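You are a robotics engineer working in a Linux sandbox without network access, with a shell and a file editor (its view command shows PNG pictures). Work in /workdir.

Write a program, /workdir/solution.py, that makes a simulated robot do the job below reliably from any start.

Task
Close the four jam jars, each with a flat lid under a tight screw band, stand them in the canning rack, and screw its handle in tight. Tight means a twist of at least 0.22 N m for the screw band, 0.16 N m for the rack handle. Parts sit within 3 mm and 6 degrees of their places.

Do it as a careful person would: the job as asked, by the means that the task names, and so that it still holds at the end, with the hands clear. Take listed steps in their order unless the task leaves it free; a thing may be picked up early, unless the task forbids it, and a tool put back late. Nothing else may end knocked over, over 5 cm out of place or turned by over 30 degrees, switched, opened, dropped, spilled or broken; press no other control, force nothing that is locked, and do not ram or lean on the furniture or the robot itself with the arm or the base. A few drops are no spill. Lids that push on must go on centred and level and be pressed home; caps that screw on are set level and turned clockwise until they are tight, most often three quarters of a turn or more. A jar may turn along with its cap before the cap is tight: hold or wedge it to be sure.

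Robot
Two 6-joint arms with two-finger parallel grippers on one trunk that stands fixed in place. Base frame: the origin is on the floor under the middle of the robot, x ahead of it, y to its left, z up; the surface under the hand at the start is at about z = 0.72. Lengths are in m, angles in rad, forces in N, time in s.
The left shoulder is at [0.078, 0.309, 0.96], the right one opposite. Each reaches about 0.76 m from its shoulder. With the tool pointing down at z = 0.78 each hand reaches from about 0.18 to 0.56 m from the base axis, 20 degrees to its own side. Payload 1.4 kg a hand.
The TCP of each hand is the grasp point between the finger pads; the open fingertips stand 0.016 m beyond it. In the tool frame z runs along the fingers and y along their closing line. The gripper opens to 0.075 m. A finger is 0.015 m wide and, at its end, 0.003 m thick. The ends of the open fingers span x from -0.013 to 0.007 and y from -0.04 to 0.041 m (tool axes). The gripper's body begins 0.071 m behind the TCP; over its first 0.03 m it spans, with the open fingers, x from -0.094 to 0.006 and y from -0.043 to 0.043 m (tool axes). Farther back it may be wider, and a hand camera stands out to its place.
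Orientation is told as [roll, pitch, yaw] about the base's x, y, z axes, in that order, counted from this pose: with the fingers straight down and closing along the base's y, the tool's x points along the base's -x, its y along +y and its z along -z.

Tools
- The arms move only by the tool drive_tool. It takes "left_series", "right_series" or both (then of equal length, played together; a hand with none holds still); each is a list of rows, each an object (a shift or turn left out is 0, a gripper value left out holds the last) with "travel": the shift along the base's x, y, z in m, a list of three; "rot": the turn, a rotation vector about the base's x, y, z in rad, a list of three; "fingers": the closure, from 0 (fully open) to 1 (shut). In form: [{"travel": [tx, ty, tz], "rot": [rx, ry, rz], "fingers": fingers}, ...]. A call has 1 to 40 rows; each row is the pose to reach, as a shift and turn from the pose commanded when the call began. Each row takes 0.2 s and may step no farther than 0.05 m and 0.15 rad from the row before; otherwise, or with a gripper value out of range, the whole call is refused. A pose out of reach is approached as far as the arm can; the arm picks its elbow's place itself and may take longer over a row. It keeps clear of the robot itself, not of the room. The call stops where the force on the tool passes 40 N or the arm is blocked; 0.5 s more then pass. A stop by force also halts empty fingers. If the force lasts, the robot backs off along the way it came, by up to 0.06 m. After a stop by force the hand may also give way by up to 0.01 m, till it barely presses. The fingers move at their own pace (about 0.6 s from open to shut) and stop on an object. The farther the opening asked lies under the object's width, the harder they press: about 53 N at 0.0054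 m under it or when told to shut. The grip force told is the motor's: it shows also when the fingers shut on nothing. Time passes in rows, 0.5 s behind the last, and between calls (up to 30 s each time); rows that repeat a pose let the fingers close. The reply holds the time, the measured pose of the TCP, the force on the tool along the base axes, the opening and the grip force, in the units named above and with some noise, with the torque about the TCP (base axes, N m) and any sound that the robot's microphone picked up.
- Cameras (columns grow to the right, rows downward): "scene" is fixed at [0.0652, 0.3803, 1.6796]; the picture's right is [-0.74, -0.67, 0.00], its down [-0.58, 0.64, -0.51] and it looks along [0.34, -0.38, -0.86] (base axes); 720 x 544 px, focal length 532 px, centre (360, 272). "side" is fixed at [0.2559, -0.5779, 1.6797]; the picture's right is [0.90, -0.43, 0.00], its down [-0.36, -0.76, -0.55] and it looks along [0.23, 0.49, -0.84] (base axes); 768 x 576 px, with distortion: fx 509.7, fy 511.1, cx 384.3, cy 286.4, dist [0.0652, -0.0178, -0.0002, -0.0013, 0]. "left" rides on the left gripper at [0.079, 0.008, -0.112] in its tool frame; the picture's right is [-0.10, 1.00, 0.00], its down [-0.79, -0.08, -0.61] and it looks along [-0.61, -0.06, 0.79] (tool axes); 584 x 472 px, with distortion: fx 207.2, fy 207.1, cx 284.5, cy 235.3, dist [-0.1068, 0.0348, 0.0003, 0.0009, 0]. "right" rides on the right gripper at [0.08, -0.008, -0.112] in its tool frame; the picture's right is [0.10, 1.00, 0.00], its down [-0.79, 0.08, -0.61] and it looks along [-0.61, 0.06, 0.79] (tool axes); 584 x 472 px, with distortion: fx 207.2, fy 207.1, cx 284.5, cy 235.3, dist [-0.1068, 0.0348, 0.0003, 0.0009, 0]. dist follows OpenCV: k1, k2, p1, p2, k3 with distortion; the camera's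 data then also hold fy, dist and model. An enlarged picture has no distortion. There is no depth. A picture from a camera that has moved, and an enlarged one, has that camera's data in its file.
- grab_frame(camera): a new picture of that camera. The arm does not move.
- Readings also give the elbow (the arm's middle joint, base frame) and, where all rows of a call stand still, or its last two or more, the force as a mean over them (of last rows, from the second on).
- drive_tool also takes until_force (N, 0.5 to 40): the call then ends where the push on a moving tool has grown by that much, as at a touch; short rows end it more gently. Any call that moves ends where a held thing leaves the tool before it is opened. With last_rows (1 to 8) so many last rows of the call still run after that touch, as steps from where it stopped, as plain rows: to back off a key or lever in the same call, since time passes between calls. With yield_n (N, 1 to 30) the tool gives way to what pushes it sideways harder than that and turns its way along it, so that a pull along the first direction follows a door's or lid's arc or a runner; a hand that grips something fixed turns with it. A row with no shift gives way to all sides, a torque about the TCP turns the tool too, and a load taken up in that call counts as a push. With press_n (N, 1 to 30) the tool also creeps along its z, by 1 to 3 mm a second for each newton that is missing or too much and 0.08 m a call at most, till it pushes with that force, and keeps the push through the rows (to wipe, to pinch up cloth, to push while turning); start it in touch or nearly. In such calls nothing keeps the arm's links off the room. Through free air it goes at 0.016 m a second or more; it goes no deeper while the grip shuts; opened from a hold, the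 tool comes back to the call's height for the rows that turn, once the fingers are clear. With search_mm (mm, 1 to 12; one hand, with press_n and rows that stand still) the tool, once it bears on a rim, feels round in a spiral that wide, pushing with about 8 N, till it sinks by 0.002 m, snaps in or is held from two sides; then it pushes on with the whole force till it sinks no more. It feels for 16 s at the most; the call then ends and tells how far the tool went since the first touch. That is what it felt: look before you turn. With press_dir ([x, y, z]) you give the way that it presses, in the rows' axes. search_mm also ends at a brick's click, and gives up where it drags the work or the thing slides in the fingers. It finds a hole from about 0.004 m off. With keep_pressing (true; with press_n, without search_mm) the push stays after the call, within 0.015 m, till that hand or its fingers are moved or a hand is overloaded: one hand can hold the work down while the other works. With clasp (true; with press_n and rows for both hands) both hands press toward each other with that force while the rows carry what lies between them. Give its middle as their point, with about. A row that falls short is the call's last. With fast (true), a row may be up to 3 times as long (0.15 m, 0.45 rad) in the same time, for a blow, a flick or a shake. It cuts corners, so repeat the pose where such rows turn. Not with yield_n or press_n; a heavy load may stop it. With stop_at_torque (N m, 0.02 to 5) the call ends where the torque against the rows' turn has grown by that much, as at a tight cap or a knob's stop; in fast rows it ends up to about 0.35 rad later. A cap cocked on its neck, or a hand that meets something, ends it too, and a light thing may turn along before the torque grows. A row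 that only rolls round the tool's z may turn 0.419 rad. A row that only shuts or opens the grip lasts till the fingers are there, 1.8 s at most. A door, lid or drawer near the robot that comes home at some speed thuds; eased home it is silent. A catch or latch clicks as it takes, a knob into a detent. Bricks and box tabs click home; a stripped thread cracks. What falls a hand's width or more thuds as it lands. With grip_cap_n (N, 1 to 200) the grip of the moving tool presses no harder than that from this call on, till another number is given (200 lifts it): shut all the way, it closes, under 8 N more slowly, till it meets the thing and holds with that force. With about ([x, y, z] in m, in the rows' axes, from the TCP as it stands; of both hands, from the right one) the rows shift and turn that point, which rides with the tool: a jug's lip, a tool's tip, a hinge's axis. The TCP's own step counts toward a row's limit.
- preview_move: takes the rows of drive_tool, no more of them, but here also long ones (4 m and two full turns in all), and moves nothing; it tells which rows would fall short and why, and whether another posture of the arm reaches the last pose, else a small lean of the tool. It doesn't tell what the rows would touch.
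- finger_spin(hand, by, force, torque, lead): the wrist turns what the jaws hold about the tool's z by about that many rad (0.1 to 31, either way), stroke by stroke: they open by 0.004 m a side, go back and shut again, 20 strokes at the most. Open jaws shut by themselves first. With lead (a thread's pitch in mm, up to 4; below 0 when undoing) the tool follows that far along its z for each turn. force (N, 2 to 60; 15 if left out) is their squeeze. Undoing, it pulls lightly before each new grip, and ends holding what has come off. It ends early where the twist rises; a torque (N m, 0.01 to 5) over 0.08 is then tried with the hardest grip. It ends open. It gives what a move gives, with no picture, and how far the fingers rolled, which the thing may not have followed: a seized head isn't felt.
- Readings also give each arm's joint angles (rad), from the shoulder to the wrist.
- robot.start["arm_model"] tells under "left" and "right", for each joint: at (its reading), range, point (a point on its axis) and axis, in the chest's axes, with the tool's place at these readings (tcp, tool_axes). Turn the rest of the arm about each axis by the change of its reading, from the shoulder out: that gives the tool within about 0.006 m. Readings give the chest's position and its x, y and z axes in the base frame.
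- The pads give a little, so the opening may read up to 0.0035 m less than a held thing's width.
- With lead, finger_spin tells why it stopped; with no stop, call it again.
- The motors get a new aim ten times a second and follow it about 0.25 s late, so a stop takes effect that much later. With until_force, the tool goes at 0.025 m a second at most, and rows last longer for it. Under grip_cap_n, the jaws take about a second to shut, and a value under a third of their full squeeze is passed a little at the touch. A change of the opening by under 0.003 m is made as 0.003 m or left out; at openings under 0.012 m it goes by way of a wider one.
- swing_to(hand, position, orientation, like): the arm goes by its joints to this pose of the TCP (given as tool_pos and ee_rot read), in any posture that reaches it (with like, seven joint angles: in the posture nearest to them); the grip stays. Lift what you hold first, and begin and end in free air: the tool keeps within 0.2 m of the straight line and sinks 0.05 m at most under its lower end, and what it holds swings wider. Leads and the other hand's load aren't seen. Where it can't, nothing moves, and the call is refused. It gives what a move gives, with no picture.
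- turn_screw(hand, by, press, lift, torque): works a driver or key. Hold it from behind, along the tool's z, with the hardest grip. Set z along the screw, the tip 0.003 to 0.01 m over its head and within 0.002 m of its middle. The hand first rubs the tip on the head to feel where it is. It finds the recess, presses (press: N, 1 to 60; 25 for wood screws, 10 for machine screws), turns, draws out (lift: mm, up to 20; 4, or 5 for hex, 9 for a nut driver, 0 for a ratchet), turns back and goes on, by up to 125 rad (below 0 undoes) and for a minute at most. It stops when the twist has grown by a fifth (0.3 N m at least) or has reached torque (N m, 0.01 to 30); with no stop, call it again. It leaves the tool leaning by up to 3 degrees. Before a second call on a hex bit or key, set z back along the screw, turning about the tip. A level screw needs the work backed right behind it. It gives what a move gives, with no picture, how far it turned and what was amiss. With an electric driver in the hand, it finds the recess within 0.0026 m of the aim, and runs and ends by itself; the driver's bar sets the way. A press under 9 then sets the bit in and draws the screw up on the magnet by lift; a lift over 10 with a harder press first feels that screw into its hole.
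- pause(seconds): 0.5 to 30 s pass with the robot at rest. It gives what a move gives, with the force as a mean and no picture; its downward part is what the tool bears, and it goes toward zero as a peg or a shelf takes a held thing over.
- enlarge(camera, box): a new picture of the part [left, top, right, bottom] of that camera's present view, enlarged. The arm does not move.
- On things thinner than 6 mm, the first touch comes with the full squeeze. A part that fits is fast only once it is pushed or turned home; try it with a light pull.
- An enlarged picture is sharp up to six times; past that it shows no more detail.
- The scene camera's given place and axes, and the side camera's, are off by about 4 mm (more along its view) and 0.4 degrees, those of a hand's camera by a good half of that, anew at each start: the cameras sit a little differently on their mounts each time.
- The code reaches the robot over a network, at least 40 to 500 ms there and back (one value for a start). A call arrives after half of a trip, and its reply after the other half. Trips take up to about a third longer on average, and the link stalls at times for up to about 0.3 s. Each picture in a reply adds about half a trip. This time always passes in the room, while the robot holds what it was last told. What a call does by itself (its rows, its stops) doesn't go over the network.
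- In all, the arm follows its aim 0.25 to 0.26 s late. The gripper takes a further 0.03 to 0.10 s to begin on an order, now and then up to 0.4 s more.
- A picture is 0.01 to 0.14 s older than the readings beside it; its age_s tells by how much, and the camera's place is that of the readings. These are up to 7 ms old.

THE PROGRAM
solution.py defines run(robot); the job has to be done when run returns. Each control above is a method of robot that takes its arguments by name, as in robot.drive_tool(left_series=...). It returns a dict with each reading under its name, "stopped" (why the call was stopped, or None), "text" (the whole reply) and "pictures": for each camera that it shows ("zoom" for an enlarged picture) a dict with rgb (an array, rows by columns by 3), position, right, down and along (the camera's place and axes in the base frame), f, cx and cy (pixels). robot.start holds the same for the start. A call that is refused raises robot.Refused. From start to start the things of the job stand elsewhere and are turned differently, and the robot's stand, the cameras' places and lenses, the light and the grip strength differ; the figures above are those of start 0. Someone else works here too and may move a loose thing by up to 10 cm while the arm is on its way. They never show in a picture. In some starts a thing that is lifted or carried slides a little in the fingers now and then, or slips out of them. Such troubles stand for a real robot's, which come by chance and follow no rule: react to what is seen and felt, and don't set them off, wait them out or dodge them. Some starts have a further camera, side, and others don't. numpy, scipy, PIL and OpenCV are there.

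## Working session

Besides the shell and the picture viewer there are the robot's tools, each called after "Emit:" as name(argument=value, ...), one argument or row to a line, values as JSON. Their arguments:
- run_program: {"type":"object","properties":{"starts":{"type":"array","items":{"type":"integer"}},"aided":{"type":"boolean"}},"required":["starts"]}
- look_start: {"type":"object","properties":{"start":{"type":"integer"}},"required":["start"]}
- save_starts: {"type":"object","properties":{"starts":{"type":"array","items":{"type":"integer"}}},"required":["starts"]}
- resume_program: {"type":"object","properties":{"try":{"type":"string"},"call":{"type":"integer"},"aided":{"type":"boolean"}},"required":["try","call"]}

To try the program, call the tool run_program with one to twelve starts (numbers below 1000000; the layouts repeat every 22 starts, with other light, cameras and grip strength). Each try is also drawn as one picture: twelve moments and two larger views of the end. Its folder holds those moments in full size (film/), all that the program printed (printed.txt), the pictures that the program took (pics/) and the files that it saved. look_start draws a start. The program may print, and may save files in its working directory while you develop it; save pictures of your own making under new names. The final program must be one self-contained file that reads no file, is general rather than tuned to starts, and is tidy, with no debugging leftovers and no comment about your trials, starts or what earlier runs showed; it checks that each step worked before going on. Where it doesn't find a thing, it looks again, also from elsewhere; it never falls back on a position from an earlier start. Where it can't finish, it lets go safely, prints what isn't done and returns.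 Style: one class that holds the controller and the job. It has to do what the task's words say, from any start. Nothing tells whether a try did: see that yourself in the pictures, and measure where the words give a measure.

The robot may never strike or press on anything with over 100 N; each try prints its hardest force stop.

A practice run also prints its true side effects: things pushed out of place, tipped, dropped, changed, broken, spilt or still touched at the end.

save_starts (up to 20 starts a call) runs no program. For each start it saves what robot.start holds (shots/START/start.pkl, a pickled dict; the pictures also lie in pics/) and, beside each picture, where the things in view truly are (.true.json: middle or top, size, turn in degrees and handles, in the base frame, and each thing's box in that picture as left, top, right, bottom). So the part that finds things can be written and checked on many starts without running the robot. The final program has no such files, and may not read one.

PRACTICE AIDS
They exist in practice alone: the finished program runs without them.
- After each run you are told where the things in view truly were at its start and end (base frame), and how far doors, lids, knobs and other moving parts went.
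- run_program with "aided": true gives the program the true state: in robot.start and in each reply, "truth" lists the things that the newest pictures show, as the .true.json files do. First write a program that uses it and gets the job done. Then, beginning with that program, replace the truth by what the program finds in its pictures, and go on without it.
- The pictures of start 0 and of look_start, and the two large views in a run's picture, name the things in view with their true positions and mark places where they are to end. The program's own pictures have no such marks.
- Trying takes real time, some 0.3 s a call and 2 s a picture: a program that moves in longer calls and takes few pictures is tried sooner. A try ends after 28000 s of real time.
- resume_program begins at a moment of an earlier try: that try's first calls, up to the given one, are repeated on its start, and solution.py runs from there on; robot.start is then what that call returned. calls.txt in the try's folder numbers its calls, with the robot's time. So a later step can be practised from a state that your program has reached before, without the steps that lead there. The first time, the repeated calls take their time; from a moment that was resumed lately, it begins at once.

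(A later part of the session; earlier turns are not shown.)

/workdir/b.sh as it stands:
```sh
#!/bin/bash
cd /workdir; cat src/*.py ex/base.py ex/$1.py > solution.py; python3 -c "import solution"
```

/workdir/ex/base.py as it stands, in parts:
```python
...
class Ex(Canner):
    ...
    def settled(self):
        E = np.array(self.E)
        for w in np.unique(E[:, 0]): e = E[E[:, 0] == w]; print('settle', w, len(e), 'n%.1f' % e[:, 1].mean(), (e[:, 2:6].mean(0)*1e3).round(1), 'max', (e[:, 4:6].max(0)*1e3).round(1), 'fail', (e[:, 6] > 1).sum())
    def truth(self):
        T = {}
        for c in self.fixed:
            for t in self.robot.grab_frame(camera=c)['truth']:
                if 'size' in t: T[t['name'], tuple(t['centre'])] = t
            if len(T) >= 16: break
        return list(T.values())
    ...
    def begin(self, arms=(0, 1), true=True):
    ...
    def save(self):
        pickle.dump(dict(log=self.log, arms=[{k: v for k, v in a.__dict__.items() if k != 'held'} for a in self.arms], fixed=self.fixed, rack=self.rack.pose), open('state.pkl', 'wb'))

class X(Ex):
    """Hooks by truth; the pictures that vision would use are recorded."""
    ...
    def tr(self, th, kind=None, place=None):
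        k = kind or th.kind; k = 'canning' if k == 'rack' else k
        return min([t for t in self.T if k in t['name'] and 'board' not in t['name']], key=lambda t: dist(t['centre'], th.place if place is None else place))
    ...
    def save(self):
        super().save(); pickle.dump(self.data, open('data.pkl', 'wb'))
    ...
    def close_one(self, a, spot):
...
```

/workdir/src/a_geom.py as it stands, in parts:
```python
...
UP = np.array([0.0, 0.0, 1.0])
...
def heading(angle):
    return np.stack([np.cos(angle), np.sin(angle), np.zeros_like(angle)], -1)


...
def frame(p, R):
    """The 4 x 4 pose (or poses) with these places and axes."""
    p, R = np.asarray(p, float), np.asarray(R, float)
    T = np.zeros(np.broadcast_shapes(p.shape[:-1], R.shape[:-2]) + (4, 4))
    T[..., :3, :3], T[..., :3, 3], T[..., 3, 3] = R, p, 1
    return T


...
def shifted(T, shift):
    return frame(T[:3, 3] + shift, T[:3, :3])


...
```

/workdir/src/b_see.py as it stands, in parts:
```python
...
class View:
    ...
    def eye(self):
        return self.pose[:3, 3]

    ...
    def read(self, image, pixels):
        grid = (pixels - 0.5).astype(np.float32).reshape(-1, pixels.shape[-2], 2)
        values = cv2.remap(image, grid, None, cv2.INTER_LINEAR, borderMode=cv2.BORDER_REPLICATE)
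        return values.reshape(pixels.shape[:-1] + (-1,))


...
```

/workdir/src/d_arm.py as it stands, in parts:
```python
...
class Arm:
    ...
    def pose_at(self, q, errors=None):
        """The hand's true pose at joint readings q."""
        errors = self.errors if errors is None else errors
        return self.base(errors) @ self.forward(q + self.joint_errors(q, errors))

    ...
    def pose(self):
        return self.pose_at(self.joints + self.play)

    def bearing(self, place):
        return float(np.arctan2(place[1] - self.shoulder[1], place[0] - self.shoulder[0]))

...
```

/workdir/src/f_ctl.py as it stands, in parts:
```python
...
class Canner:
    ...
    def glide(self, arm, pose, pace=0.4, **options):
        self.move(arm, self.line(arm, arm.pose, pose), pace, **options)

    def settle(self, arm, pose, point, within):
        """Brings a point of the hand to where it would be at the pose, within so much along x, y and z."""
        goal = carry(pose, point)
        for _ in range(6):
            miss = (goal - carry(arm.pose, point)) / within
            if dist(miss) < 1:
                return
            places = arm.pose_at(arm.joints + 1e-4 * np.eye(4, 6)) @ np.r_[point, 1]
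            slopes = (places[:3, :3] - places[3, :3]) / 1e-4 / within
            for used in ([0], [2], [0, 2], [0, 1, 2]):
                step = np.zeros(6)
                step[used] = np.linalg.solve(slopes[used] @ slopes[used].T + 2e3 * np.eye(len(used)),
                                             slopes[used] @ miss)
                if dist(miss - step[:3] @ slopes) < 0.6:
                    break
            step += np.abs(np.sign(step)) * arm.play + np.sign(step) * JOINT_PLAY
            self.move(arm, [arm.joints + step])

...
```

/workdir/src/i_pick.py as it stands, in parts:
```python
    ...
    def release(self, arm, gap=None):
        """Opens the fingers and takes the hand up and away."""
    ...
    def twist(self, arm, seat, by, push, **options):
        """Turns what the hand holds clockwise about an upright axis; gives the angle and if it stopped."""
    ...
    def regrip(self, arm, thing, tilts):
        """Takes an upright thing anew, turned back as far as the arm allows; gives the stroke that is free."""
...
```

View /workdir/v/m.png

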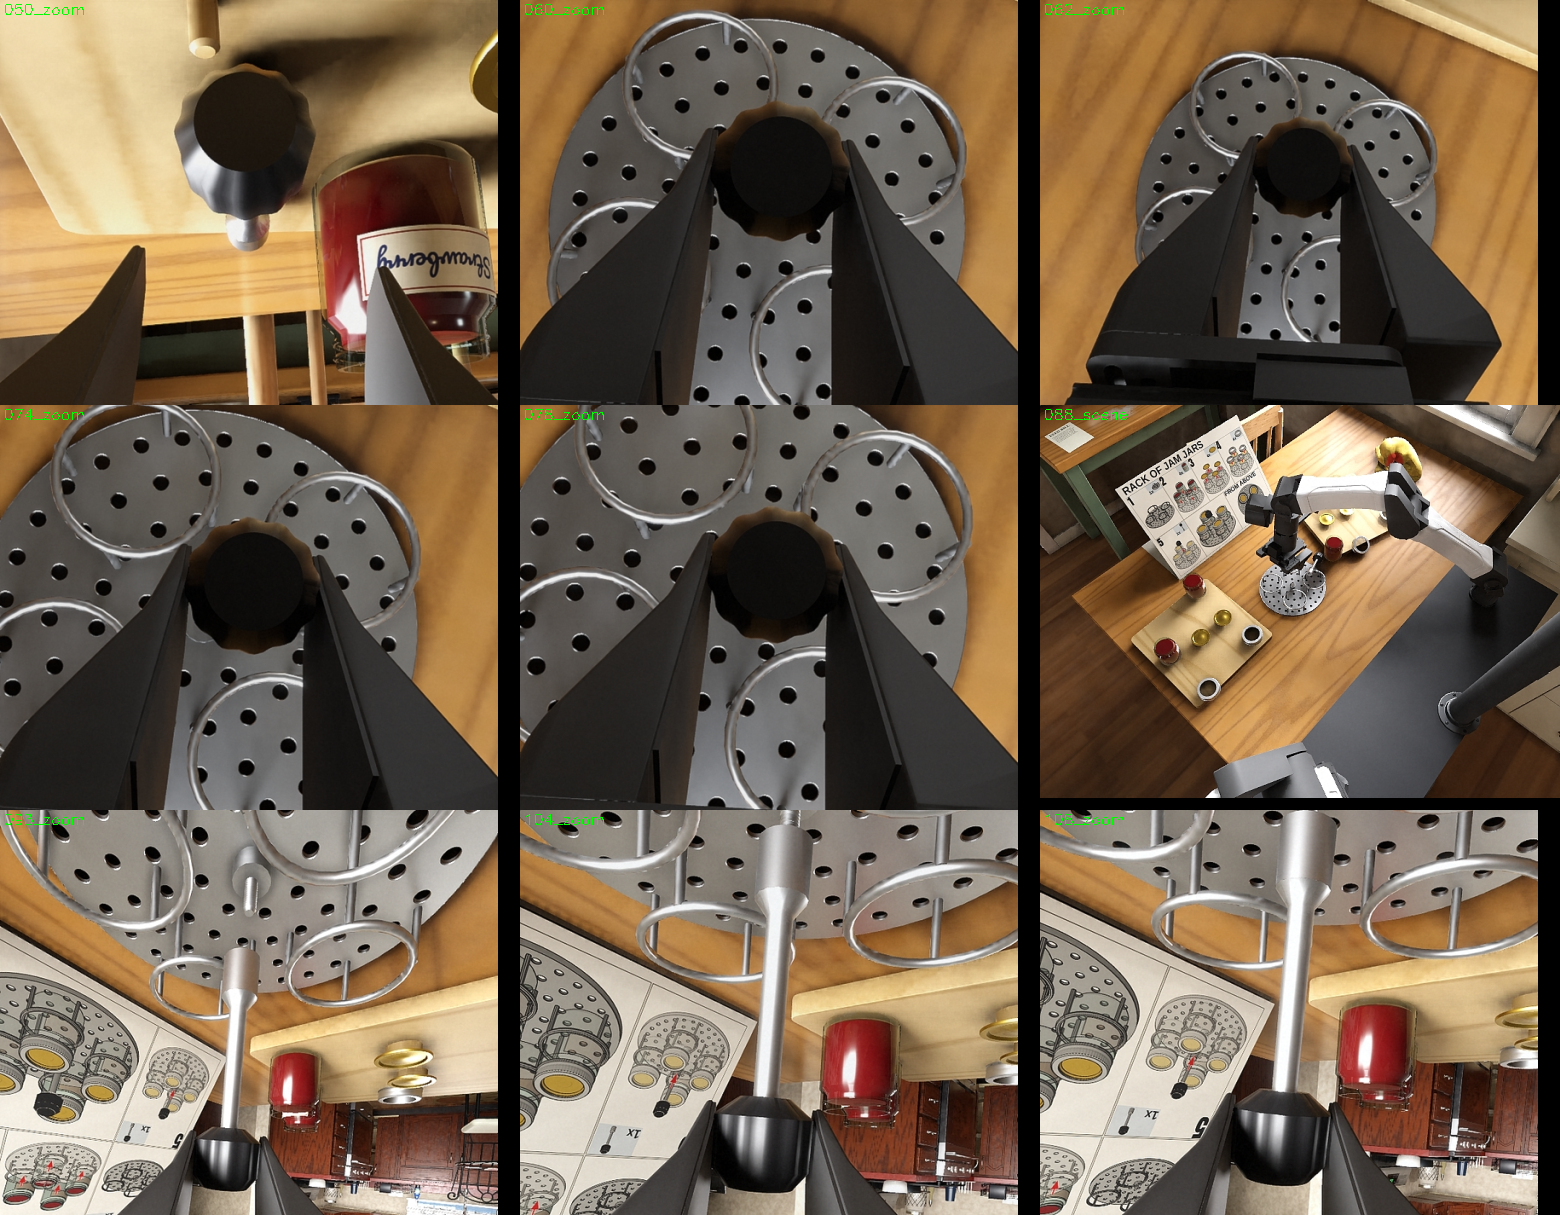

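```bash
cd /workdir; python3 - <<'E'
import re
p='src/f_ctl.py'; s=open(p).read()
s=s.replace("places = arm.pose_at(arm.joints + 1e-4 * np.eye(4, 6)) @ np.r_[point, 1]\n            slopes = (places[:3, :3] - places[3, :3]) / 1e-4 / within","places = arm.pose_at(arm.joints + 1e-4 * np.eye(7, 6)) @ np.r_[point, 1]\n            slopes = (places[:3, :3] - places[6, :3]) / 1e-4 / within")
open(p,'w').write(s)
E
cat src/b_see.py src/c_shapes.py src/e2_find.py vis.py dev.py off.py
```

```text
# ---------------------------------------------------------------- seeing

RED, GOLD, GREY, LIGHT = range(4)


class View:
    """A distortion-free picture, its camera's pose and its colour features."""

    def __init__(self, picture, pose=None):
        self.pose = camera_pose(picture) if pose is None else pose
        self.f, self.middle = picture["f"], np.array([picture["cx"], picture["cy"]])
        self.rgb = cv2.GaussianBlur(picture["rgb"].astype(np.float32), (0, 0), 0.7)
        self.size = np.array(self.rgb.shape[1::-1])
        r, g, b = np.log(np.moveaxis(self.rgb, -1, 0) + 10)
        red, gold = (r - g) - 0.5 * (g - b), (g - b) - 1.5 * (r - g)
        red, gold = (np.maximum(a - np.clip(np.median(a[::8, ::8]), -0.3, 0.4), 0) for a in (red, gold))
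        self.features = np.dstack([np.log1p(3 * red), gold, b - r, (r + g + b) / 3])
        self.clear = np.zeros(self.rgb.shape[:2], np.uint8)
        self.clear[2:-2, 2:-2] = 1

    @property
    def eye(self):
        return self.pose[:3, 3]

    def project(self, points):
        """The pixel places and depths of points."""
        local = (points - self.eye) @ self.pose[:3, :3]
        depth = np.maximum(local[..., 2], 1e-3)
        return self.middle + self.f * local[..., :2] / depth[..., None], depth

    def rays(self, pixels):
        flat = (np.asarray(pixels, float) - self.middle) / self.f
        return unit(np.concatenate([flat, np.ones_like(flat[..., :1])], -1) @ self.pose[:3, :3].T)

    def shows(self, pixels):
        column, row = np.moveaxis(np.clip(pixels, 0, self.size - 1).astype(int), -1, 0)
        return self.clear[row, column] > 0

    def cover(self, points):
        """Leaves out what lies behind the convex body with these corners."""
        pixels = np.clip(self.project(points)[0], -20000, 20000).astype(np.int32)
        cv2.fillConvexPoly(self.clear, cv2.convexHull(pixels), 0)

    def read(self, image, pixels):
        grid = (pixels - 0.5).astype(np.float32).reshape(-1, pixels.shape[-2], 2)
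        values = cv2.remap(image, grid, None, cv2.INTER_LINEAR, borderMode=cv2.BORDER_REPLICATE)
        return values.reshape(pixels.shape[:-1] + (-1,))


def camera_pose(picture):
    axes = np.column_stack([picture["right"], picture["down"], picture["along"]])
    return frame(picture["position"], Rotation.from_matrix(axes).as_matrix())


def cue(red=0.0, gold=0.0, grey=0.0, light=0.0):
    """Weights that make the step in the features across an edge (inside less outside) about 1."""
    return np.array([red, gold, grey, light])


class Shape:
    """A round part: the outline of a stack of cylinders and the circles on their faces.

    cylinders: (radius, bottom, top, cue); circles: (radius, height, cue, weight).
    """

    def __init__(self, cylinders, circles=(), pitch=0.004):
        self.solids = np.array([c[:3] for c in cylinders])
        rows = []
        for r, low, high, colour in cylinders:
            if colour is None:
                continue
            rows += [(r, h, a, 0, 1, (low + high) / 2, 1.0, *colour)
                     for h in (low, high) for a in self.spread(r, pitch)]
            count = int((high - low) / pitch)
            rows += [(r, h, 0, side, 1, h, 1.0, *colour) for side in (-1, 1)
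                     for h in low + (np.arange(count) + 0.5) * (high - low) / max(count, 1)]
        for r, h, colour, weight in circles:
            rows += [(r, h, a, 0, 0, h, weight, *colour) for a in self.spread(r, pitch)]
        rows = np.array(rows)
        self.r, self.h, self.angle, self.side, self.outline, self.core, self.weight = rows.T[:7]
        self.cues = rows[:, 7:]

    @staticmethod
    def spread(radius, pitch):
        count = max(8, int(2 * np.pi * radius / pitch))
        return (np.arange(count) + 0.5) * 2 * np.pi / count

    def edges(self, places, turns, eye):
        """For each pose: edge points, their outward directions across the line of sight, weights."""
        axis = turns[:, :, 2]
        height = np.sum((eye - places) * axis, -1, keepdims=True)
        radial = eye - places - height * axis
        reach = np.linalg.norm(radial, axis=-1, keepdims=True) + 1e-9
        first = unit(radial + 1e-9 * turns[:, :, 0])
        angle = self.angle + self.side * np.arccos(np.minimum(self.r / reach, 1))
        cos, sin = np.cos(angle), np.sin(angle)
        local = np.stack([self.r * cos, self.r * sin, self.h + 0 * cos], -1)
        sight = np.stack([reach, 0 * reach, height], -1) - local
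        along = np.where(self.side[:, None] == 0, np.stack([-sin, cos, 0 * cos], -1), UP)
        out = unit(np.cross(sight, along))
        out *= np.sign(np.sum(out * (local - self.core[:, None] * UP), -1, keepdims=True))
        weight = self.weight * ((self.side == 0) | (reach > self.r)) * ~self.hidden(local, sight)
        weight = weight * np.linalg.norm(np.cross(unit(sight), along), axis=-1)
        axes = np.stack([first, np.cross(axis, first), axis], 1)
        return places[:, None] + local @ axes, out @ axes, weight

    def hidden(self, local, sight):
        hidden = np.zeros(local.shape[:-1], bool)
        rise = np.where(np.abs(sight[..., 2]) < 1e-9, 1e-9, sight[..., 2])
        flat, run = local[..., :2], sight[..., :2]
        nearest = -np.sum(flat * run, -1) / (np.sum(run * run, -1) + 1e-12)
        for r, low, high in self.solids:
            a, b = (low + 1e-4 - local[..., 2]) / rise, (high - 1e-4 - local[..., 2]) / rise
            start, end = np.minimum(a, b), np.maximum(a, b)
            start = np.where(self.outline > 0, start, np.maximum(start, 0))
            gap = np.linalg.norm(flat + run * np.clip(nearest, start, end)[..., None], axis=-1)
            hidden |= (start < end) & (gap < r - 5e-5)
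        return hidden


class Pattern:
    """Edges that are fixed on a thing, given as outlines with the direction of their outside."""

    def __init__(self, starts, ends, outs, colour, count=1):
        starts, ends = np.array(starts), np.array(ends)
        shares = (np.arange(count) + 0.5)[:, None, None] / count
        self.points = (starts + shares * (ends - starts)).reshape(-1, 3)
        self.alongs, self.outs = np.tile(ends - starts, (count, 1)), np.tile(outs, (count, 1))
        self.cues = np.tile(colour, (len(self.points), 1))

    def edges(self, places, turns, eye):
        axes = turns.transpose(0, 2, 1)
        points = places[:, None] + self.points @ axes
        out = unit(np.cross(eye - points, self.alongs @ axes))
        out *= np.sign(np.sum(out * (self.outs @ axes), -1, keepdims=True))
        return points, out, np.ones(points.shape[:2])


def contrast(shape, places, turns, view, width):
    """How plainly the edges of each pose show (up to 1), and which share of them is in view."""
    points, out, weight = shape.edges(places, turns, view.eye)
    inner, outer = view.project(points - width * out)[0], view.project(points + width * out)[0]
    step = np.sum((view.read(view.features, inner) - view.read(view.features, outer)) * shape.cues, -1)
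    seen = weight * view.shows(inner) * view.shows(outer)
    total = seen.sum(-1) + 1e-9
    return np.sum(seen * np.clip(step, -0.5, 1), -1) / total, total / (weight.sum(-1) + 1e-9)


def edge_equations(shape, pose, view, width):
    """Normal equations for the shift and turn that bring the shape's edges onto those seen."""
    points, out, weight = (a[0] for a in shape.edges(pose[None, :3, 3], pose[None, :3, :3], view.eye))
    keep = weight > 0
    points, out, weight, cues = points[keep], out[keep], weight[keep], shape.cues[keep]
    width = max(width, 2.5 * dist(pose[:3, 3], view.eye) / view.f)
    offsets = np.linspace(-1.6, 1.6, 17) * width
    pixels = view.project(points[:, None] + offsets[:, None] * out[:, None])[0]
    level = np.sum(view.read(view.features, pixels) * cues[:, None], -1)
    colours = view.read(view.rgb, pixels)
    drop = np.maximum(level[:, :-2] - level[:, 2:], 0) * np.exp(-0.5 * (offsets[1:-1] / width) ** 2)
    mass = drop * np.linalg.norm(colours[:, :-2] - colours[:, 2:], axis=-1) + 1e-9
    mass /= mass.sum(1, keepdims=True)
    miss = mass @ offsets[1:-1]
    spread = mass @ offsets[1:-1] ** 2 - miss ** 2
    weight = weight * view.shows(pixels).all(1) * np.clip(2.5 * drop.max(1), 0, 1) ** 2
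    weight = weight / (1 + (miss / (0.5 * width)) ** 2) / (spread + (0.3 * width) ** 2)
    rows = np.hstack([out, np.cross(points - pose[:3, 3], out)])
    return rows.T @ (weight[:, None] * rows), rows.T @ (weight * miss)


def fit(shape, pose, views, prior, slack, widths=(0.003, 0.002, 0.001, 0.0005)):
    """Draws a pose onto the edges in the views; slack is how far it may stray from the prior."""
    stiffness = np.diag(1 / np.square(slack))
    for width in np.repeat(widths, 4):
        normal = stiffness.copy()
        pull = stiffness @ np.r_[prior[:3, 3] - pose[:3, 3], rotvec(prior[:3, :3] @ pose[:3, :3].T)]
        for view in views:
            A, b = edge_equations(shape, pose, view, width)
            normal, pull = normal + A, pull + b
        step = np.linalg.solve(normal, pull)
        pose = frame(pose[:3, 3] + step[:3], rot(step[3:]) @ pose[:3, :3])
    return pose


def judge(shape, pose, views, width=0.001):
    """The contrast of one pose, as a mean over the views by how much of it each shows."""
    found = [contrast(shape, pose[None, :3, 3], pose[None, :3, :3], view,
                      max(width, 1.5 * dist(pose[:3, 3], view.eye) / view.f)) for view in views]
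    score, share = np.array(found)[..., 0].T
    return float(score @ share / max(share.sum(), 0.7))


def scatter(pose, slack, count):
    """Poses drawn at random round one."""
    noise = np.random.default_rng(count).uniform(-1, 1, (count, 6)) * slack
    noise[0] = 0
    return pose[:3, 3] + noise[:, :3], rot(noise[:, 3:]) @ pose[:3, :3]


def search(shape, places, turns, views, slack, width=0.003, tries=4):
    """Refines the most promising of many poses; gives the best one and its contrast."""
    scores = 0
    for view in views:
        score, share = contrast(shape, places, turns, view, width)
        scores = scores + score * np.minimum(1, share / 0.7)
    starts = [frame(places[i], turns[i]) for i in np.argsort(-scores)[:tries]]
    widths = np.geomspace(width, 0.0005, 4)
    poses = [fit(shape, start, views, start, slack, widths) for start in starts]
    return max(((pose, judge(shape, pose, views)) for pose in poses), key=lambda found: found[1])


JAM, BRASS, STEEL = cue(red=1.2, light=-0.4), cue(gold=1.8), cue(grey=2.5)
HOLE, KNOB = cue(grey=-0.8, light=-0.6), cue(grey=1.4, light=-0.45)
SHAPES = {
    "jar": Shape([(0.0255, -0.029, 0.011, JAM), (0.0215, 0.011, 0.025, JAM)],
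                 [(0.0215, 0.025, JAM, 2.0)]),
    "lid": Shape([(0.025, 0.0, 0.002, BRASS)]),
    "band": Shape([(0.0275, -0.007, 0.007, None)],
                  [(0.0275, 0.007, STEEL, 1.0), (0.021, 0.007, HOLE, 1.0)]),
    "handle": Shape([(0.008, -0.051, -0.035, STEEL), (0.004, -0.035, 0.025, STEEL),
                     (0.0155, 0.028, 0.046, KNOB), (0.011, 0.046, 0.051, KNOB)], pitch=0.003),
}
PLATE = Shape([(0.098, -0.004, 0.0, STEEL)], pitch=0.012)
HOLE_PLACES = np.vstack([r * heading(np.arange(n) * 2 * np.pi / n)
                         for r, n in ((0.026, 8), (0.046, 16), (0.066, 20), (0.085, 28))])
HOLE_RIM = np.tile(heading(np.arange(6) * np.pi / 3), (len(HOLE_PLACES), 1))
HOLE_EDGES = np.repeat(HOLE_PLACES, 6, 0) + 0.003 * HOLE_RIM
HOLES = Pattern(HOLE_EDGES - 1e-4 * np.cross(UP, HOLE_RIM), HOLE_EDGES + 1e-4 * np.cross(UP, HOLE_RIM),
                HOLE_RIM, cue(light=-0.9))


def finger_outline(gap):
    """The edges of both fingertips as the hand's own camera sees them, in the tool's frame."""
    line = np.array([(-17.5, 0, 3), (-4, 0, 15), (6, 0, 15), (6, 2.5, 15), (6, 4.7, 3), (6, 7, -10)]) / 1000
    line[:, 1] += gap / 2
    outs = np.array([(0, -1, 0), (0, -1, 0), (0, 0, 1), (0, 1, 0), (0, 1, 0)])
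    starts, ends, outs = (np.vstack([a, a * [1, -1, 1]]) for a in (line[:-1], line[1:], outs))
    return Pattern(starts, ends, outs, KNOB, count=8)


def fit_rack(views, guess, shift, turn, yaw):
    """The rack's pose near a guess: first by its plate's rim, then by the pattern of its holes."""
    slack = np.array([shift, shift, shift, turn, turn, 1e-4])
    pose, _ = search(PLATE, *scatter(guess, slack, 800), views, slack, width=0.008, tries=2)
    fine = [0.002, 0.002, 0.001, 0.01, 0.01, yaw]
    return search(HOLES, *scatter(pose, fine, 300), views, slack + [0, 0, 0, 0, 0, 0.05], tries=2)


# ---------------------------------------------------------------- finding things

AREA = np.array([[0.2, -0.74], [0.86, 0.6]])
CELL = 0.002
# kind: the plane to look in, the cue and radius of its blob, the least contrast that counts as found
BLOBS = {"jar": (0.762, JAM, 0.026, 0.45), "lid": (0.742, BRASS, 0.022, 0.6),
         "band": (0.744, STEEL, 0.024, 0.55), "handle": (0.748, KNOB, 0.016, 0.45)}
# kind: ways to rest, as (lowest middle, highest middle, least tilt, most tilt)
RESTS = {"jar": [(0.753, 0.769, 0, 0.05), (0.747, 0.765, 1.5, 1.65), (0.747, 0.77, 0.2, 1.9)],
         "lid": [(0.722, 0.749, 0, 0.05), (0.725, 0.749, 0, 0.6)],
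         "band": [(0.727, 0.744, 0, 0.05), (0.73, 0.748, 0.1, 0.6)],
         "handle": [(0.73, 0.752, 1.2, 1.85), (0.73, 0.752, 1.35, 1.55)]}


def leads(kind, view):
    """Places in the plane of its kind where the view shows a blob like it, with their strengths."""
    height, colour, radius, _ = BLOBS[kind]
    x, y = np.meshgrid(*(np.arange(a, b, CELL) for a, b in AREA.T), indexing="ij")
    places = np.stack([x, y, height + 0 * x], -1)
    pixels = view.project(places)[0]
    level = (view.read(view.features, pixels) @ colour).astype(np.float32)
    if kind in ("jar", "lid"):
        level = np.clip(level, 0, 2)
    spread = np.hypot(*np.mgrid[-24:25, -24:25]) * CELL
    inner = np.exp(-((spread - radius) / 0.005) ** 2) if kind == "band" else 1.0 * (spread < 0.8 * radius)
    outer = (spread > 1.4 * radius) & (spread < 1.4 * radius + 0.012) | (kind == "band") & (spread < 0.014)
    strength = cv2.filter2D(level, -1, (inner / inner.sum() - outer / outer.sum()).astype(np.float32))
    strength *= cv2.erode(view.shows(pixels).astype(np.uint8), np.ones((9, 9)))
    peaks = (strength > 0.25) & (strength >= cv2.dilate(strength, np.ones((21, 21))))
    return list(zip(strength[peaks], places[peaks]))


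def resting_poses(kind, place, eye, reach, count=500):
    """Poses at rest in which the blob of this kind would be seen near a place."""
    random = np.random.default_rng(0)
    low, high, least, most = np.repeat(RESTS[kind], count, 0).T
    tilts = random.uniform(least, most)[:, None] * heading(random.uniform(0, 2 * np.pi, len(low)))
    turns = rot(tilts)
    blob = turns[:, :, 2] * (0.038 if kind == "handle" else 0.0)
    sight = (place - eye) / (place - eye)[2]
    places = place + sight * (random.uniform(low, high) + blob[:, 2] - place[2])[:, None] - blob
    return places + random.uniform(-reach, reach, places.shape) * [1, 1, 0], turns


def best_views(views, place, count=3):
    """The views that show a place largest, each from another standpoint."""
    chosen = []
    for view in sorted(views, key=lambda view: dist(view.eye, place) / view.f):
        round_it = place + 0.02 * heading(np.arange(4) * np.pi / 2)
        if view.shows(view.project(round_it)[0]).all() and all(dist(view.eye, other.eye) > 0.02 for other in chosen):
            chosen.append(view)
    return chosen[:count]


def find(kind, views, most=8):
    """The poses and contrasts of what looks like this kind, the plainest first."""
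    found, tried = [], []
    blobs = [(strength, place, view) for view in views for strength, place in leads(kind, view)]
    for _, place, view in sorted(blobs, key=lambda blob: -blob[0]):
        showing = best_views(views, place)
        if not showing or any(dist(place, other) < 0.02 for other in tried):
            continue
        tried.append(place)
        poses = resting_poses(kind, place, view.eye, 0.012)
        pose, score = search(SHAPES[kind], *poses, showing, [0.01, 0.01, 0.004, 0.2, 0.2, 0.2], 0.004, 6)
        found.append((pose, score))
        if len(tried) >= most:
            break
    found.sort(key=lambda item: -item[1])
    return [(pose, score) for i, (pose, score) in enumerate(found)
            if all(dist(pose[:3, 3], other[:3, 3]) > 0.04 for other, _ in found[:i])]


def board_outline():
    outs = heading(np.arange(4) * np.pi / 2)
    middles, along = outs * BOARD_HALF + BOARD_HALF[2] * UP, np.cross(UP, outs) * (BOARD_HALF - 0.015)
    return Pattern(middles - along, middles + along, outs, cue(grey=1.8, light=0.8), count=12)


def find_board(views, side):
    outline = board_outline()
    guess = frame([0.55, 0.3 * side, BOARD_Z - BOARD_HALF[2]], np.eye(3))
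    poses = scatter(guess, [0.13, 0.25, 0, 0, 0, 0.7], 5000)
    return search(outline, *poses, views, [0.03, 0.03, 1e-4, 1e-4, 1e-4, 0.2], 0.012, 6)
from dev import *
import os
from mont import mont
np.set_printoptions(precision=4,suppress=True,linewidth=170)
open('/workdir/all.py','w').write(''.join(open(f).read() for f in sorted(glob.glob('/workdir/src/*.py')))); exec(compile(open('/workdir/all.py').read(),'/workdir/all.py','exec'),globals())
def draw(view,items,rgb=None,scale=1):
    im=np.ascontiguousarray(np.clip(view.rgb if rgb is None else rgb,0,255).astype(np.uint8)[...,::-1])
    if scale!=1: im=cv2.resize(im,None,fx=scale,fy=scale,interpolation=cv2.INTER_CUBIC)
    for it in items:
        sh,T=it[:2]; col=it[2] if len(it)>2 else (0,255,0)
        P,o,w=sh.edges(T[None,:3,3],T[None,:3,:3],view.eye); px=view.project(P[0][w[0]>0])[0]*scale
        for u in px:
            if np.abs(u).max()<1e4: cv2.circle(im,tuple(np.round((u-.5)*8).astype(int)),8,col,-1,cv2.LINE_AA,3)
    return im
def crop(im,view,P,size,scale=1):
    u,d=view.project(np.array(P)); r=int(size/2*view.f/d*scale); u=u*scale
    return cv2.getRectSubPix(im,(2*r,2*r),(float(u[0]),float(u[1])))
import json,glob,pickle,cv2,numpy as np
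def load(f):
    f=f.replace('.png','').replace('.json','')
    p=json.load(open(f+'.json'))
    for k in ('position','right','down','along','dist'):
        if k in p: p[k]=np.array(p[k],float)
    p['rgb']=cv2.imread(f+'.png')[...,::-1].copy()
    return p
def proj(p,P):
    d=np.asarray(P,float)-p['position']
    x=d@p['right']/(d@p['along']); y=d@p['down']/(d@p['along'])
    if 'dist' in p:
        k1,k2,p1,p2,k3=p['dist']; r2=x*x+y*y; s=1+k1*r2+k2*r2*r2+k3*r2**3
        x,y=x*s+2*p1*x*y+p2*(r2+2*x*x), y*s+p1*(r2+2*y*y)+2*p2*x*y
    return np.stack([p['cx']+p['f']*x,p['cy']+p.get('fy',p['f'])*y],-1)
def ortho(p,c,half,z,res):
    n=int(round(2*half/res))
    u=(np.arange(n)-n/2+0.5)*res
    P=np.zeros((n,n,3)); P[...,0]=c[0]+u[None,:]; P[...,1]=c[1]-u[:,None]; P[...,2]=z
    m=proj(p,P).astype(np.float32)-0.5
    return cv2.remap(p['rgb'],m[...,0],m[...,1],cv2.INTER_CUBIC)
def truth(s):
    th={}
    for f in glob.glob(f'shots/{s}/pics/*.true.json'):
        for t in json.load(open(f))['things']:
            if 'size' in t: th[(t['name'],tuple(t['centre']))]=t
    return list(th.values())
def start(s): return pickle.load(open(f'shots/{s}/start.pkl','rb'))
def zooms(run):
    L=pickle.load(open(f'{run}/log.pkl','rb')); fs=sorted(glob.glob(f'{run}/pics/*_zoom.json'),key=lambda f:int(f.split('/')[-1].split('_')[0]))
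    return [(f[:-5],e) for f,e in zip(fs,[e for e in L if e[1]=='enlarge'])]
def tagged(run):
    tags,T=pickle.load(open(f'{run}/tags.pkl','rb'))
    return [(t,f,e) for t,(f,e) in zip(tags,zooms(run))],T
RUNS=sorted(glob.glob('runs/007_*'))
def plot(x,y,w=330,h=260,title='',line=False,col=None):
    im=np.full((h,w,3),255,np.uint8); x=np.asarray(x,float); Y=np.asarray(y,float).reshape(len(x),-1)
    a,b,c,d=x.min(),x.max()+1e-9,Y.min(),Y.max()+1e-9
    f=lambda u,v:(int(10+(u-a)/(b-a)*(w-20)),int(h-14-(v-c)/(d-c)*(h-34)))
    cv2.line(im,f(a,0),f(b,0),(200,200,200)); cv2.line(im,f(0,c),f(0,d),(200,200,200))
    for k,y in enumerate(Y.T):
        cl=[(200,0,0),(0,150,0),(0,0,220),(0,140,200),(160,0,160),(0,0,0)][k%6]
        for i,(u,v) in enumerate(zip(x,y)):
            cv2.circle(im,f(u,v),1,cl,-1)
            if line and i: cv2.line(im,f(x[i-1],y[i-1]),f(u,v),cl)
    cv2.putText(im,'%s y %.2f..%.2f'%(title,c,d),(3,12),0,.42,(0,0,0)); cv2.putText(im,'x %.2f..%.2f'%(a,b),(3,h-2),0,.42,(0,0,0))
    return im
# offline: calibrated views of the 007 runs
from vis import *
import time
def views007(r):
    Z,T=tagged(r); rk=[t for t in T if 'canning' in t['name']][0]; CAL=[o for o in pickle.load(open('cal.pkl','rb')) if o['run']==r]
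    G=CAL[0]['G']; out=[]; arms={'left':Arm('left',1),'right':Arm('right',-1)}; rec=[]; fv={'left':[],'right':[]}; Es=None
    for (tag,f,e),o in zip(Z,CAL):
        h=e[2]['camera']; p=load(f); ok=o.get('sc',0)>.55
        if h=='scene':
            if ok: Es=G@inverse(o['F'])
            rec.append((tag,f,h,None,None)); continue
        a=arms[h]; a.read(e[4]); rec.append((tag,f,h,a.joints+a.play,o['X']))
        if ok: a.sightings.append((a.joints+a.play,o['X']@inverse(o['V'])@o['F'],G))
        if p['f']>280: fv[h].append(View(p,o['X']))
    for h,a in arms.items():
        sl=np.array([.007,.004,.007]+[.001]*3); F,sc=search(finger_outline(.075),*scatter(np.eye(4),sl,300),fv[h],sl,.002)
        a.usual[12:15]=-F[:3,3]; a.doubt[12:15]=.0007; a.calibrate()
    for tag,f,h,q,X in rec:
        out.append((tag,f,h,Es@camera_pose(load(f)) if h=='scene' else arms[h].pose_at(q)@arms[h].mount()@X,None if h=='scene' else arms[h].pose_at(q)))
    return out,T
def mk(f,P,tool):
    v=View(load(f),P)
    if tool is not None:
        for hl in hand_hulls(.075): v.cover(carry(tool,hl))
    return v
if __name__=='__main__': pickle.dump({r:views007(r) for r in RUNS},open('v007.pkl','wb'))
```

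```bash
cd /workdir; cat ex/e11.py; for r in runs/015_*; do echo $r; cat $r/printed.txt | cut -c1-700; done; ls runs
```

```text
def run(robot):
    c = X(robot); c.begin(arms=(0,)); a = c.arms[0]; small = np.radians(np.arange(-20, 31, 5))
    try:
        jar = c.close_one(a, frame([.29, .17, .753], np.eye(3))); c.regrip(a, jar, small)
        def tw(tag, by, F, **o):
            try: r = c.twist(a, jar.place, by, F, **o); print(tag, F, 'STOP'*r[1], '%.2f' % r[0], c.state(a, jar))
            except Trouble as e: print(tag, F, str(e)[20:70], c.state(a, jar))
        tw('do', .6, 16)
        for F in (8, 14, 20, 26): tw('undo', -.25, F)
        tw('do', 1.2, 16); c.regrip(a, jar, small)
        for th in (.2, .25, .3): tw('stop%.2f' % th, .5, 32, stop_at_torque=th)
        for F in (14, 20, 26, 32): tw('undo', -.2, F)
        tw('do', 1.0, 20); c.release(a); jar.stage = CLOSED
        ring = min(RINGS, key=lambda p: dist(carry(c.rack.pose, p), a.shoulder)); goal = c.rack.pose @ frame(ring+.033*UP, np.eye(3))
        c.take(a, jar, goal, small); g = c.bring(a, goal, .035, c.rack, 8); h = c.lower(a, g, 3); print('rack %.1f' % (h*1e3), c.state(a, jar), ((jar.place-g[:3, 3])*1e3).round())
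        if h < .004:
            for F in (4, 16): tw('ring', .3, F)
        c.release(a); c.park(a)
        print([l for e in c.log for l in e[3].split('\n') if 'sound' in l or 'heard' in l])
    except Trouble as e: print('TROUBLE', e)
    finally: c.save()
runs/015_start22
rack err [6.  3.7 0. ] 0.6 left True 8 1.2 
TROUBLE the fingers missed the lid
runs/015_start7
rack err [ 1.3 -1.5  0. ] -0.0 left True 8 1.2 
lid 3.5 [ 3. -1. 33.] band 5.1 [z40 r106 j68 F11 T0.11 d-1.5] [z34 r306 j49 F5 T0.03 d-0.6] [z32 r134 j41 F7 T0.07 d-0.7] 
do 16  0.58 [z31 r101 j41 F15 T0.01 d-1.2]
undo 8  -0.23 [z31 r106 j49 F6 T-0.05 d1.0]
undo 14  -0.24 [z31 r119 j50 F11 T-0.08 d0.5]
undo 20  -0.24 [z32 r133 j50 F17 T-0.05 d0.4]
undo 26  -0.24 [z32 r147 j50 F21 T-0.06 d0.6]
do 16  1.18 [z31 r80 j50 F15 T0.05 d-1.1]
stop0.20 32  0.48 [z30 r52 j50 F30 T0.01 d-0.9]
stop0.25 32  0.48 [z30 r25 j50 F32 T0.05 d-0.8]
stop0.30 32 STOP 0.25 [z30 r12 j49 F2 T0.01 d0.0]
undo 14  -0.15 [z30 r11 j58 F16 T-0.13 d2.7]
undo 20  -0.16 [z30 r13 j65 F22 T-0.14 d2.0]
undo 26  -0.16 [z30 r22 j65 F26 T-0.07 d2.1]
undo 32  -0.16 [z30 r31 j65 F33 T-0.06 d2.0]
do 20  0.97 [z30 r11 j30 F26 T0.28 d-1.3]
rack 1.0 [z30 r11 j-42 F4 T-0.04 d0.3] [-1.  3.  1.]
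ring 4  0.29 [z30 r11 j-59 F0 T0.00 d-0.5]
ring 16  0.28 [z30 r11 j-75 F14 T0.11 d-1.3]
[]
003_start0
004_start11
004_start33
005_start11
006_start11
006_start15
006_start19
007_start0
007_start12
007_start13
007_start17
007_start21
007_start46
007_start48
007_start52
007_start58
007_start60
008_start0
008_start12
008_start17
008_start48
009_start11
009_start12
010_start11
010_start12
010_start19
011_start0
011_start10
011_start7
012_start0
012_start7
013_start0
013_start7
014_start22
014_start7
015_start22
015_start7
016_start0
016_start12
016_start7
```

```bash
cd /workdir; cat > ex/e13.py <<'E'

def run(robot):
    c = X(robot); c.begin(arms=(0,)); a = c.arms[0]; small = np.radians(np.arange(-20, 31, 5))
    try:
        jar = c.close_one(a, frame([.29, .17, .753], np.eye(3))); c.regrip(a, jar, small)
        def yaws():
            c.T = c.truth(); tj = c.tr(jar); t = c.tr(jar, 'band', np.array(tj['centre'])+.03*UP); jar.pose[:3, 3] = tj['centre']; return np.array([t['yaw']-tj['yaw'], tj['yaw']])
        def tw(by, F, **o):
            y = yaws(); c.twist(a, jar.place, by, F, **o); T, d = a.torque[2], np.degrees(a.command-a.joints)[5]; return ((yaws()-y+180) % 360-180).astype(int), T, d
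        for k in range(8):
            r, T, d = tw(.5, 6)
            if abs(r[1]) > 15: break
            if k % 4 == 3: c.regrip(a, jar, small)
        for F1 in (10, 17, 24, 32):
            c.regrip(a, jar, small); r, T, d = tw(.8, F1); print('do', F1, r, 'T%.2f d%.1f' % (T, d), end=' | ')
            for s in (.45, .6, .7, .8, .9, 1.05):
                r, T, d = tw(-.13, F1*s); print('%.0f:%d,%d' % (F1*s, *r), end=' ')
                if r[0] > 2: break
            print()
        c.regrip(a, jar, small); tw(.6, 20); P = a.pose; t = heading(a.bearing(P[:3, 3])+np.pi/2)
        for F in (0, 10, 20):
            out = []
            for s in (1, -1, 1, -1):
                c.glide(a, shifted(P, s*.025*t+(.004*UP if F == 0 else 0)), .15, push=F); out.append('%.1f/%.0f/%.0f' % (a.force @ t, a.force[2], (a.pose-P)[:3, 3] @ t*1e3))
            print('drag', F, *out)
        c.release(a); c.settled()
    except Trouble as e: print('TROUBLE', e)
    finally: c.save()
E
./b.sh e13 && python3 mock.py 7 2>&1 | tail -12
```

```text
== mock 7
lid 0.2 [ 1.  1. 33.] band 0.5 [z36 r259 j19 F0 T0.00 d-0.0] [z32 r259 j19 F0 T0.00 d-0.0] [z32 r259 j19 F0 T0.00 d-0.0] 
do 10 [0 0] T0.00 d-0.0 | 4:0,0 6:0,0 7:0,0 8:0,0 9:0,0 10:0,0 
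do 17 [0 0] T0.00 d-0.0 | 8:0,0 10:0,0 12:0,0 14:0,0 15:0,0 18:0,0 
do 24 [0 0] T0.00 d-0.0 | 11:0,0 14:0,0 17:0,0 19:0,0 22:0,0 25:0,0 
do 32 [0 0] T0.00 d-0.0 | 14:0,0 19:0,0 22:0,0 26:0,0 29:0,0 34:0,0 
drag 0 0.0/0/24 0.0/0/-24 0.0/0/24 0.0/0/-24
drag 10 0.0/0/25 0.0/0/-24 0.0/0/25 0.0/0/-24
drag 20 0.0/0/25 0.0/0/-25 0.0/0/25 0.0/0/-25
settle 0.0007 3 n0.0 [0.4 0.2 0.4 0.2] max [0.5 0.2] fail 0
settle 0.002 13 n0.0 [0.8 0.3 0.8 0.3] max [1.6 0.5] fail 0
calls 285 clock 409
```

Emit:
run_program(
  starts=[7,0],
  aided=true,
)

```text
start 7: the program ran to its end; ended at 126 s after 61 calls; force stops 0; side effects: none; picture: runs/017_start7/film.png
truly, at the start (base frame, m): canning rack middle [0.453, -0.067, 0.737], turned -154.0 degrees; strawberry jam jar middle [0.631, 0.117, 0.769], turned 19.0 degrees; flat lid middle [0.558, 0.155, 0.747], turned -90.0 degrees; strawberry jam jar middle [0.652, 0.295, 0.769], turned 98.0 degrees; flat lid middle [0.558, 0.235, 0.747], turned -90.0 degrees; strawberry jam jar middle [0.659, -0.457, 0.769], turned -21.0 degrees; flat lid middle [0.558, -0.275, 0.747], turned -90.0 degrees; strawberry jam jar middle [0.671, -0.36, 0.769], turned 11.0 degrees; flat lid middle [0.558, -0.355, 0.747], turned -90.0 degrees; screw band middle [0.42, 0.113, 0.738], turned -8.0 degrees; screw band middle [0.572, 0.321, 0.743], turned -82.0 degrees; screw band middle [0.475, -0.275, 0.743], turned -90.0 degrees; screw band middle [0.452, -0.455, 0.743], turned 151.0 degrees; rack handle middle [0.589, -0.494, 0.74], turned -48.0 degrees; jam jar board middle [0.563, 0.23, 0.732], turned -90.0 degrees; jam jar board middle [0.563, -0.35, 0.733], turned -90.0 degrees
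truly, at the end (base frame, m): canning rack middle [0.453, -0.067, 0.737], turned -154.0 degrees; strawberry jam jar middle [0.26, 0.195, 0.748], turned 51.0 degrees; flat lid middle [0.558, 0.155, 0.747], turned -90.0 degrees; strawberry jam jar middle [0.652, 0.295, 0.769], turned 98.0 degrees; flat lid middle [0.558, 0.235, 0.747], turned -90.0 degrees; strawberry jam jar middle [0.659, -0.457, 0.769], turned -21.0 degrees; flat lid middle [0.558, -0.275, 0.747], turned -90.0 degrees; strawberry jam jar middle [0.671, -0.36, 0.769], turned 11.0 degrees; flat lid middle [0.558, -0.355, 0.747], turned -90.0 degrees; screw band middle [0.42, 0.113, 0.738], turned -8.0 degrees; screw band middle [0.572, 0.321, 0.743], turned -82.0 degrees; screw band middle [0.475, -0.275, 0.743], turned -90.0 degrees; screw band middle [0.452, -0.455, 0.743], turned 151.0 degrees; rack handle middle [0.589, -0.494, 0.74], turned -48.0 degrees; jam jar board middle [0.563, 0.23, 0.732], turned -90.0 degrees
rack err [ 1.3 -1.5  0. ] -0.0 left True 8 1.8 
TROUBLE jar fell

start 0: the program ran to its end; ended at 420 s after 357 calls; force stops 0; side effects: jj band1 is still touched; picture: runs/017_start0/film.png
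truly, at the start (base frame, m): canning rack middle [0.492, -0.06, 0.737], turned -177.0 degrees; strawberry jam jar middle [0.679, 0.146, 0.769], turned -15.0 degrees; flat lid middle [0.555, 0.155, 0.747], turned -89.0 degrees; strawberry jam jar middle [0.576, 0.321, 0.769], turned -4.0 degrees; flat lid middle [0.554, 0.235, 0.747], turned -89.0 degrees; strawberry jam jar middle [0.634, -0.426, 0.769], turned -111.0 degrees; flat lid middle [0.577, -0.314, 0.747], turned -106.0 degrees; strawberry jam jar middle [0.475, -0.223, 0.769], turned -42.0 degrees; flat lid middle [0.554, -0.391, 0.747], turned -106.0 degrees; screw band middle [0.459, 0.136, 0.743], turned -18.0 degrees; screw band middle [0.432, 0.314, 0.743], turned 22.0 degrees; screw band middle [0.442, -0.467, 0.743], turned -46.0 degrees; screw band middle [0.432, -0.308, 0.741], turned -45.0 degrees; rack handle middle [0.602, -0.472, 0.749], turned 75.0 degrees; jam jar board middle [0.56, -0.388, 0.733], turned -106.0 degrees; jam jar board middle [0.559, 0.23, 0.732], turned -89.0 degrees
truly, at the end (base frame, m): canning rack middle [0.492, -0.06, 0.737], turned -177.0 degrees; strawberry jam jar middle [0.679, 0.146, 0.769], turned -15.0 degrees; flat lid middle [0.554, 0.155, 0.747], turned -89.0 degrees; strawberry jam jar middle [0.22, 0.202, 0.756], turned -43.0 degrees; flat lid middle [0.225, 0.202, 0.789], turned -70.0 degrees; strawberry jam jar middle [0.634, -0.426, 0.769], turned -111.0 degrees; flat lid middle [0.577, -0.314, 0.747], turned -106.0 degrees; strawberry jam jar middle [0.475, -0.223, 0.769], turned -42.0 degrees; flat lid middle [0.554, -0.391, 0.747], turned -106.0 degrees; screw band middle [0.459, 0.136, 0.743], turned -18.0 degrees; screw band middle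 [0.224, 0.201, 0.786], turned -1.0 degrees; screw band middle [0.442, -0.467, 0.743], turned -46.0 degrees; screw band middle [0.432, -0.308, 0.741], turned -45.0 degrees; rack handle middle [0.602, -0.472, 0.749], turned 75.0 degrees; jam jar board middle [0.559, 0.23, 0.732], turned -89.0 degrees
rack err [ 1.8 -3.   0. ] 0.4 left True 8 1.7 
(grip lid [-3. -1. -2.] 1 ) lid 1.5 [-1.  0. 33.] band 4.4 [z41 r147 j35 F9 T0.05 d-0.2] [z34 r317 j33 F7 T0.04 d-0.4] [z31 r140 j31 F7 T0.02 d-0.4] 
do 10 [ -1 -44] T0.04 d-0.9 | 4:-1,7 6:1,6 7:0,6 8:0,7 9:0,7 10:0,6 
do 17 [  0 -44] T0.08 d-1.0 | 8:-1,7 10:0,6 12:0,6 14:1,7 15:-1,7 18:1,6 
do 24 [ -1 -43] T0.00 d-0.3 | 11:0,7 14:0,7 17:1,7 19:0,7 22:-1,5 25:0,0 
TROUBLE the fingers missed the jar
```

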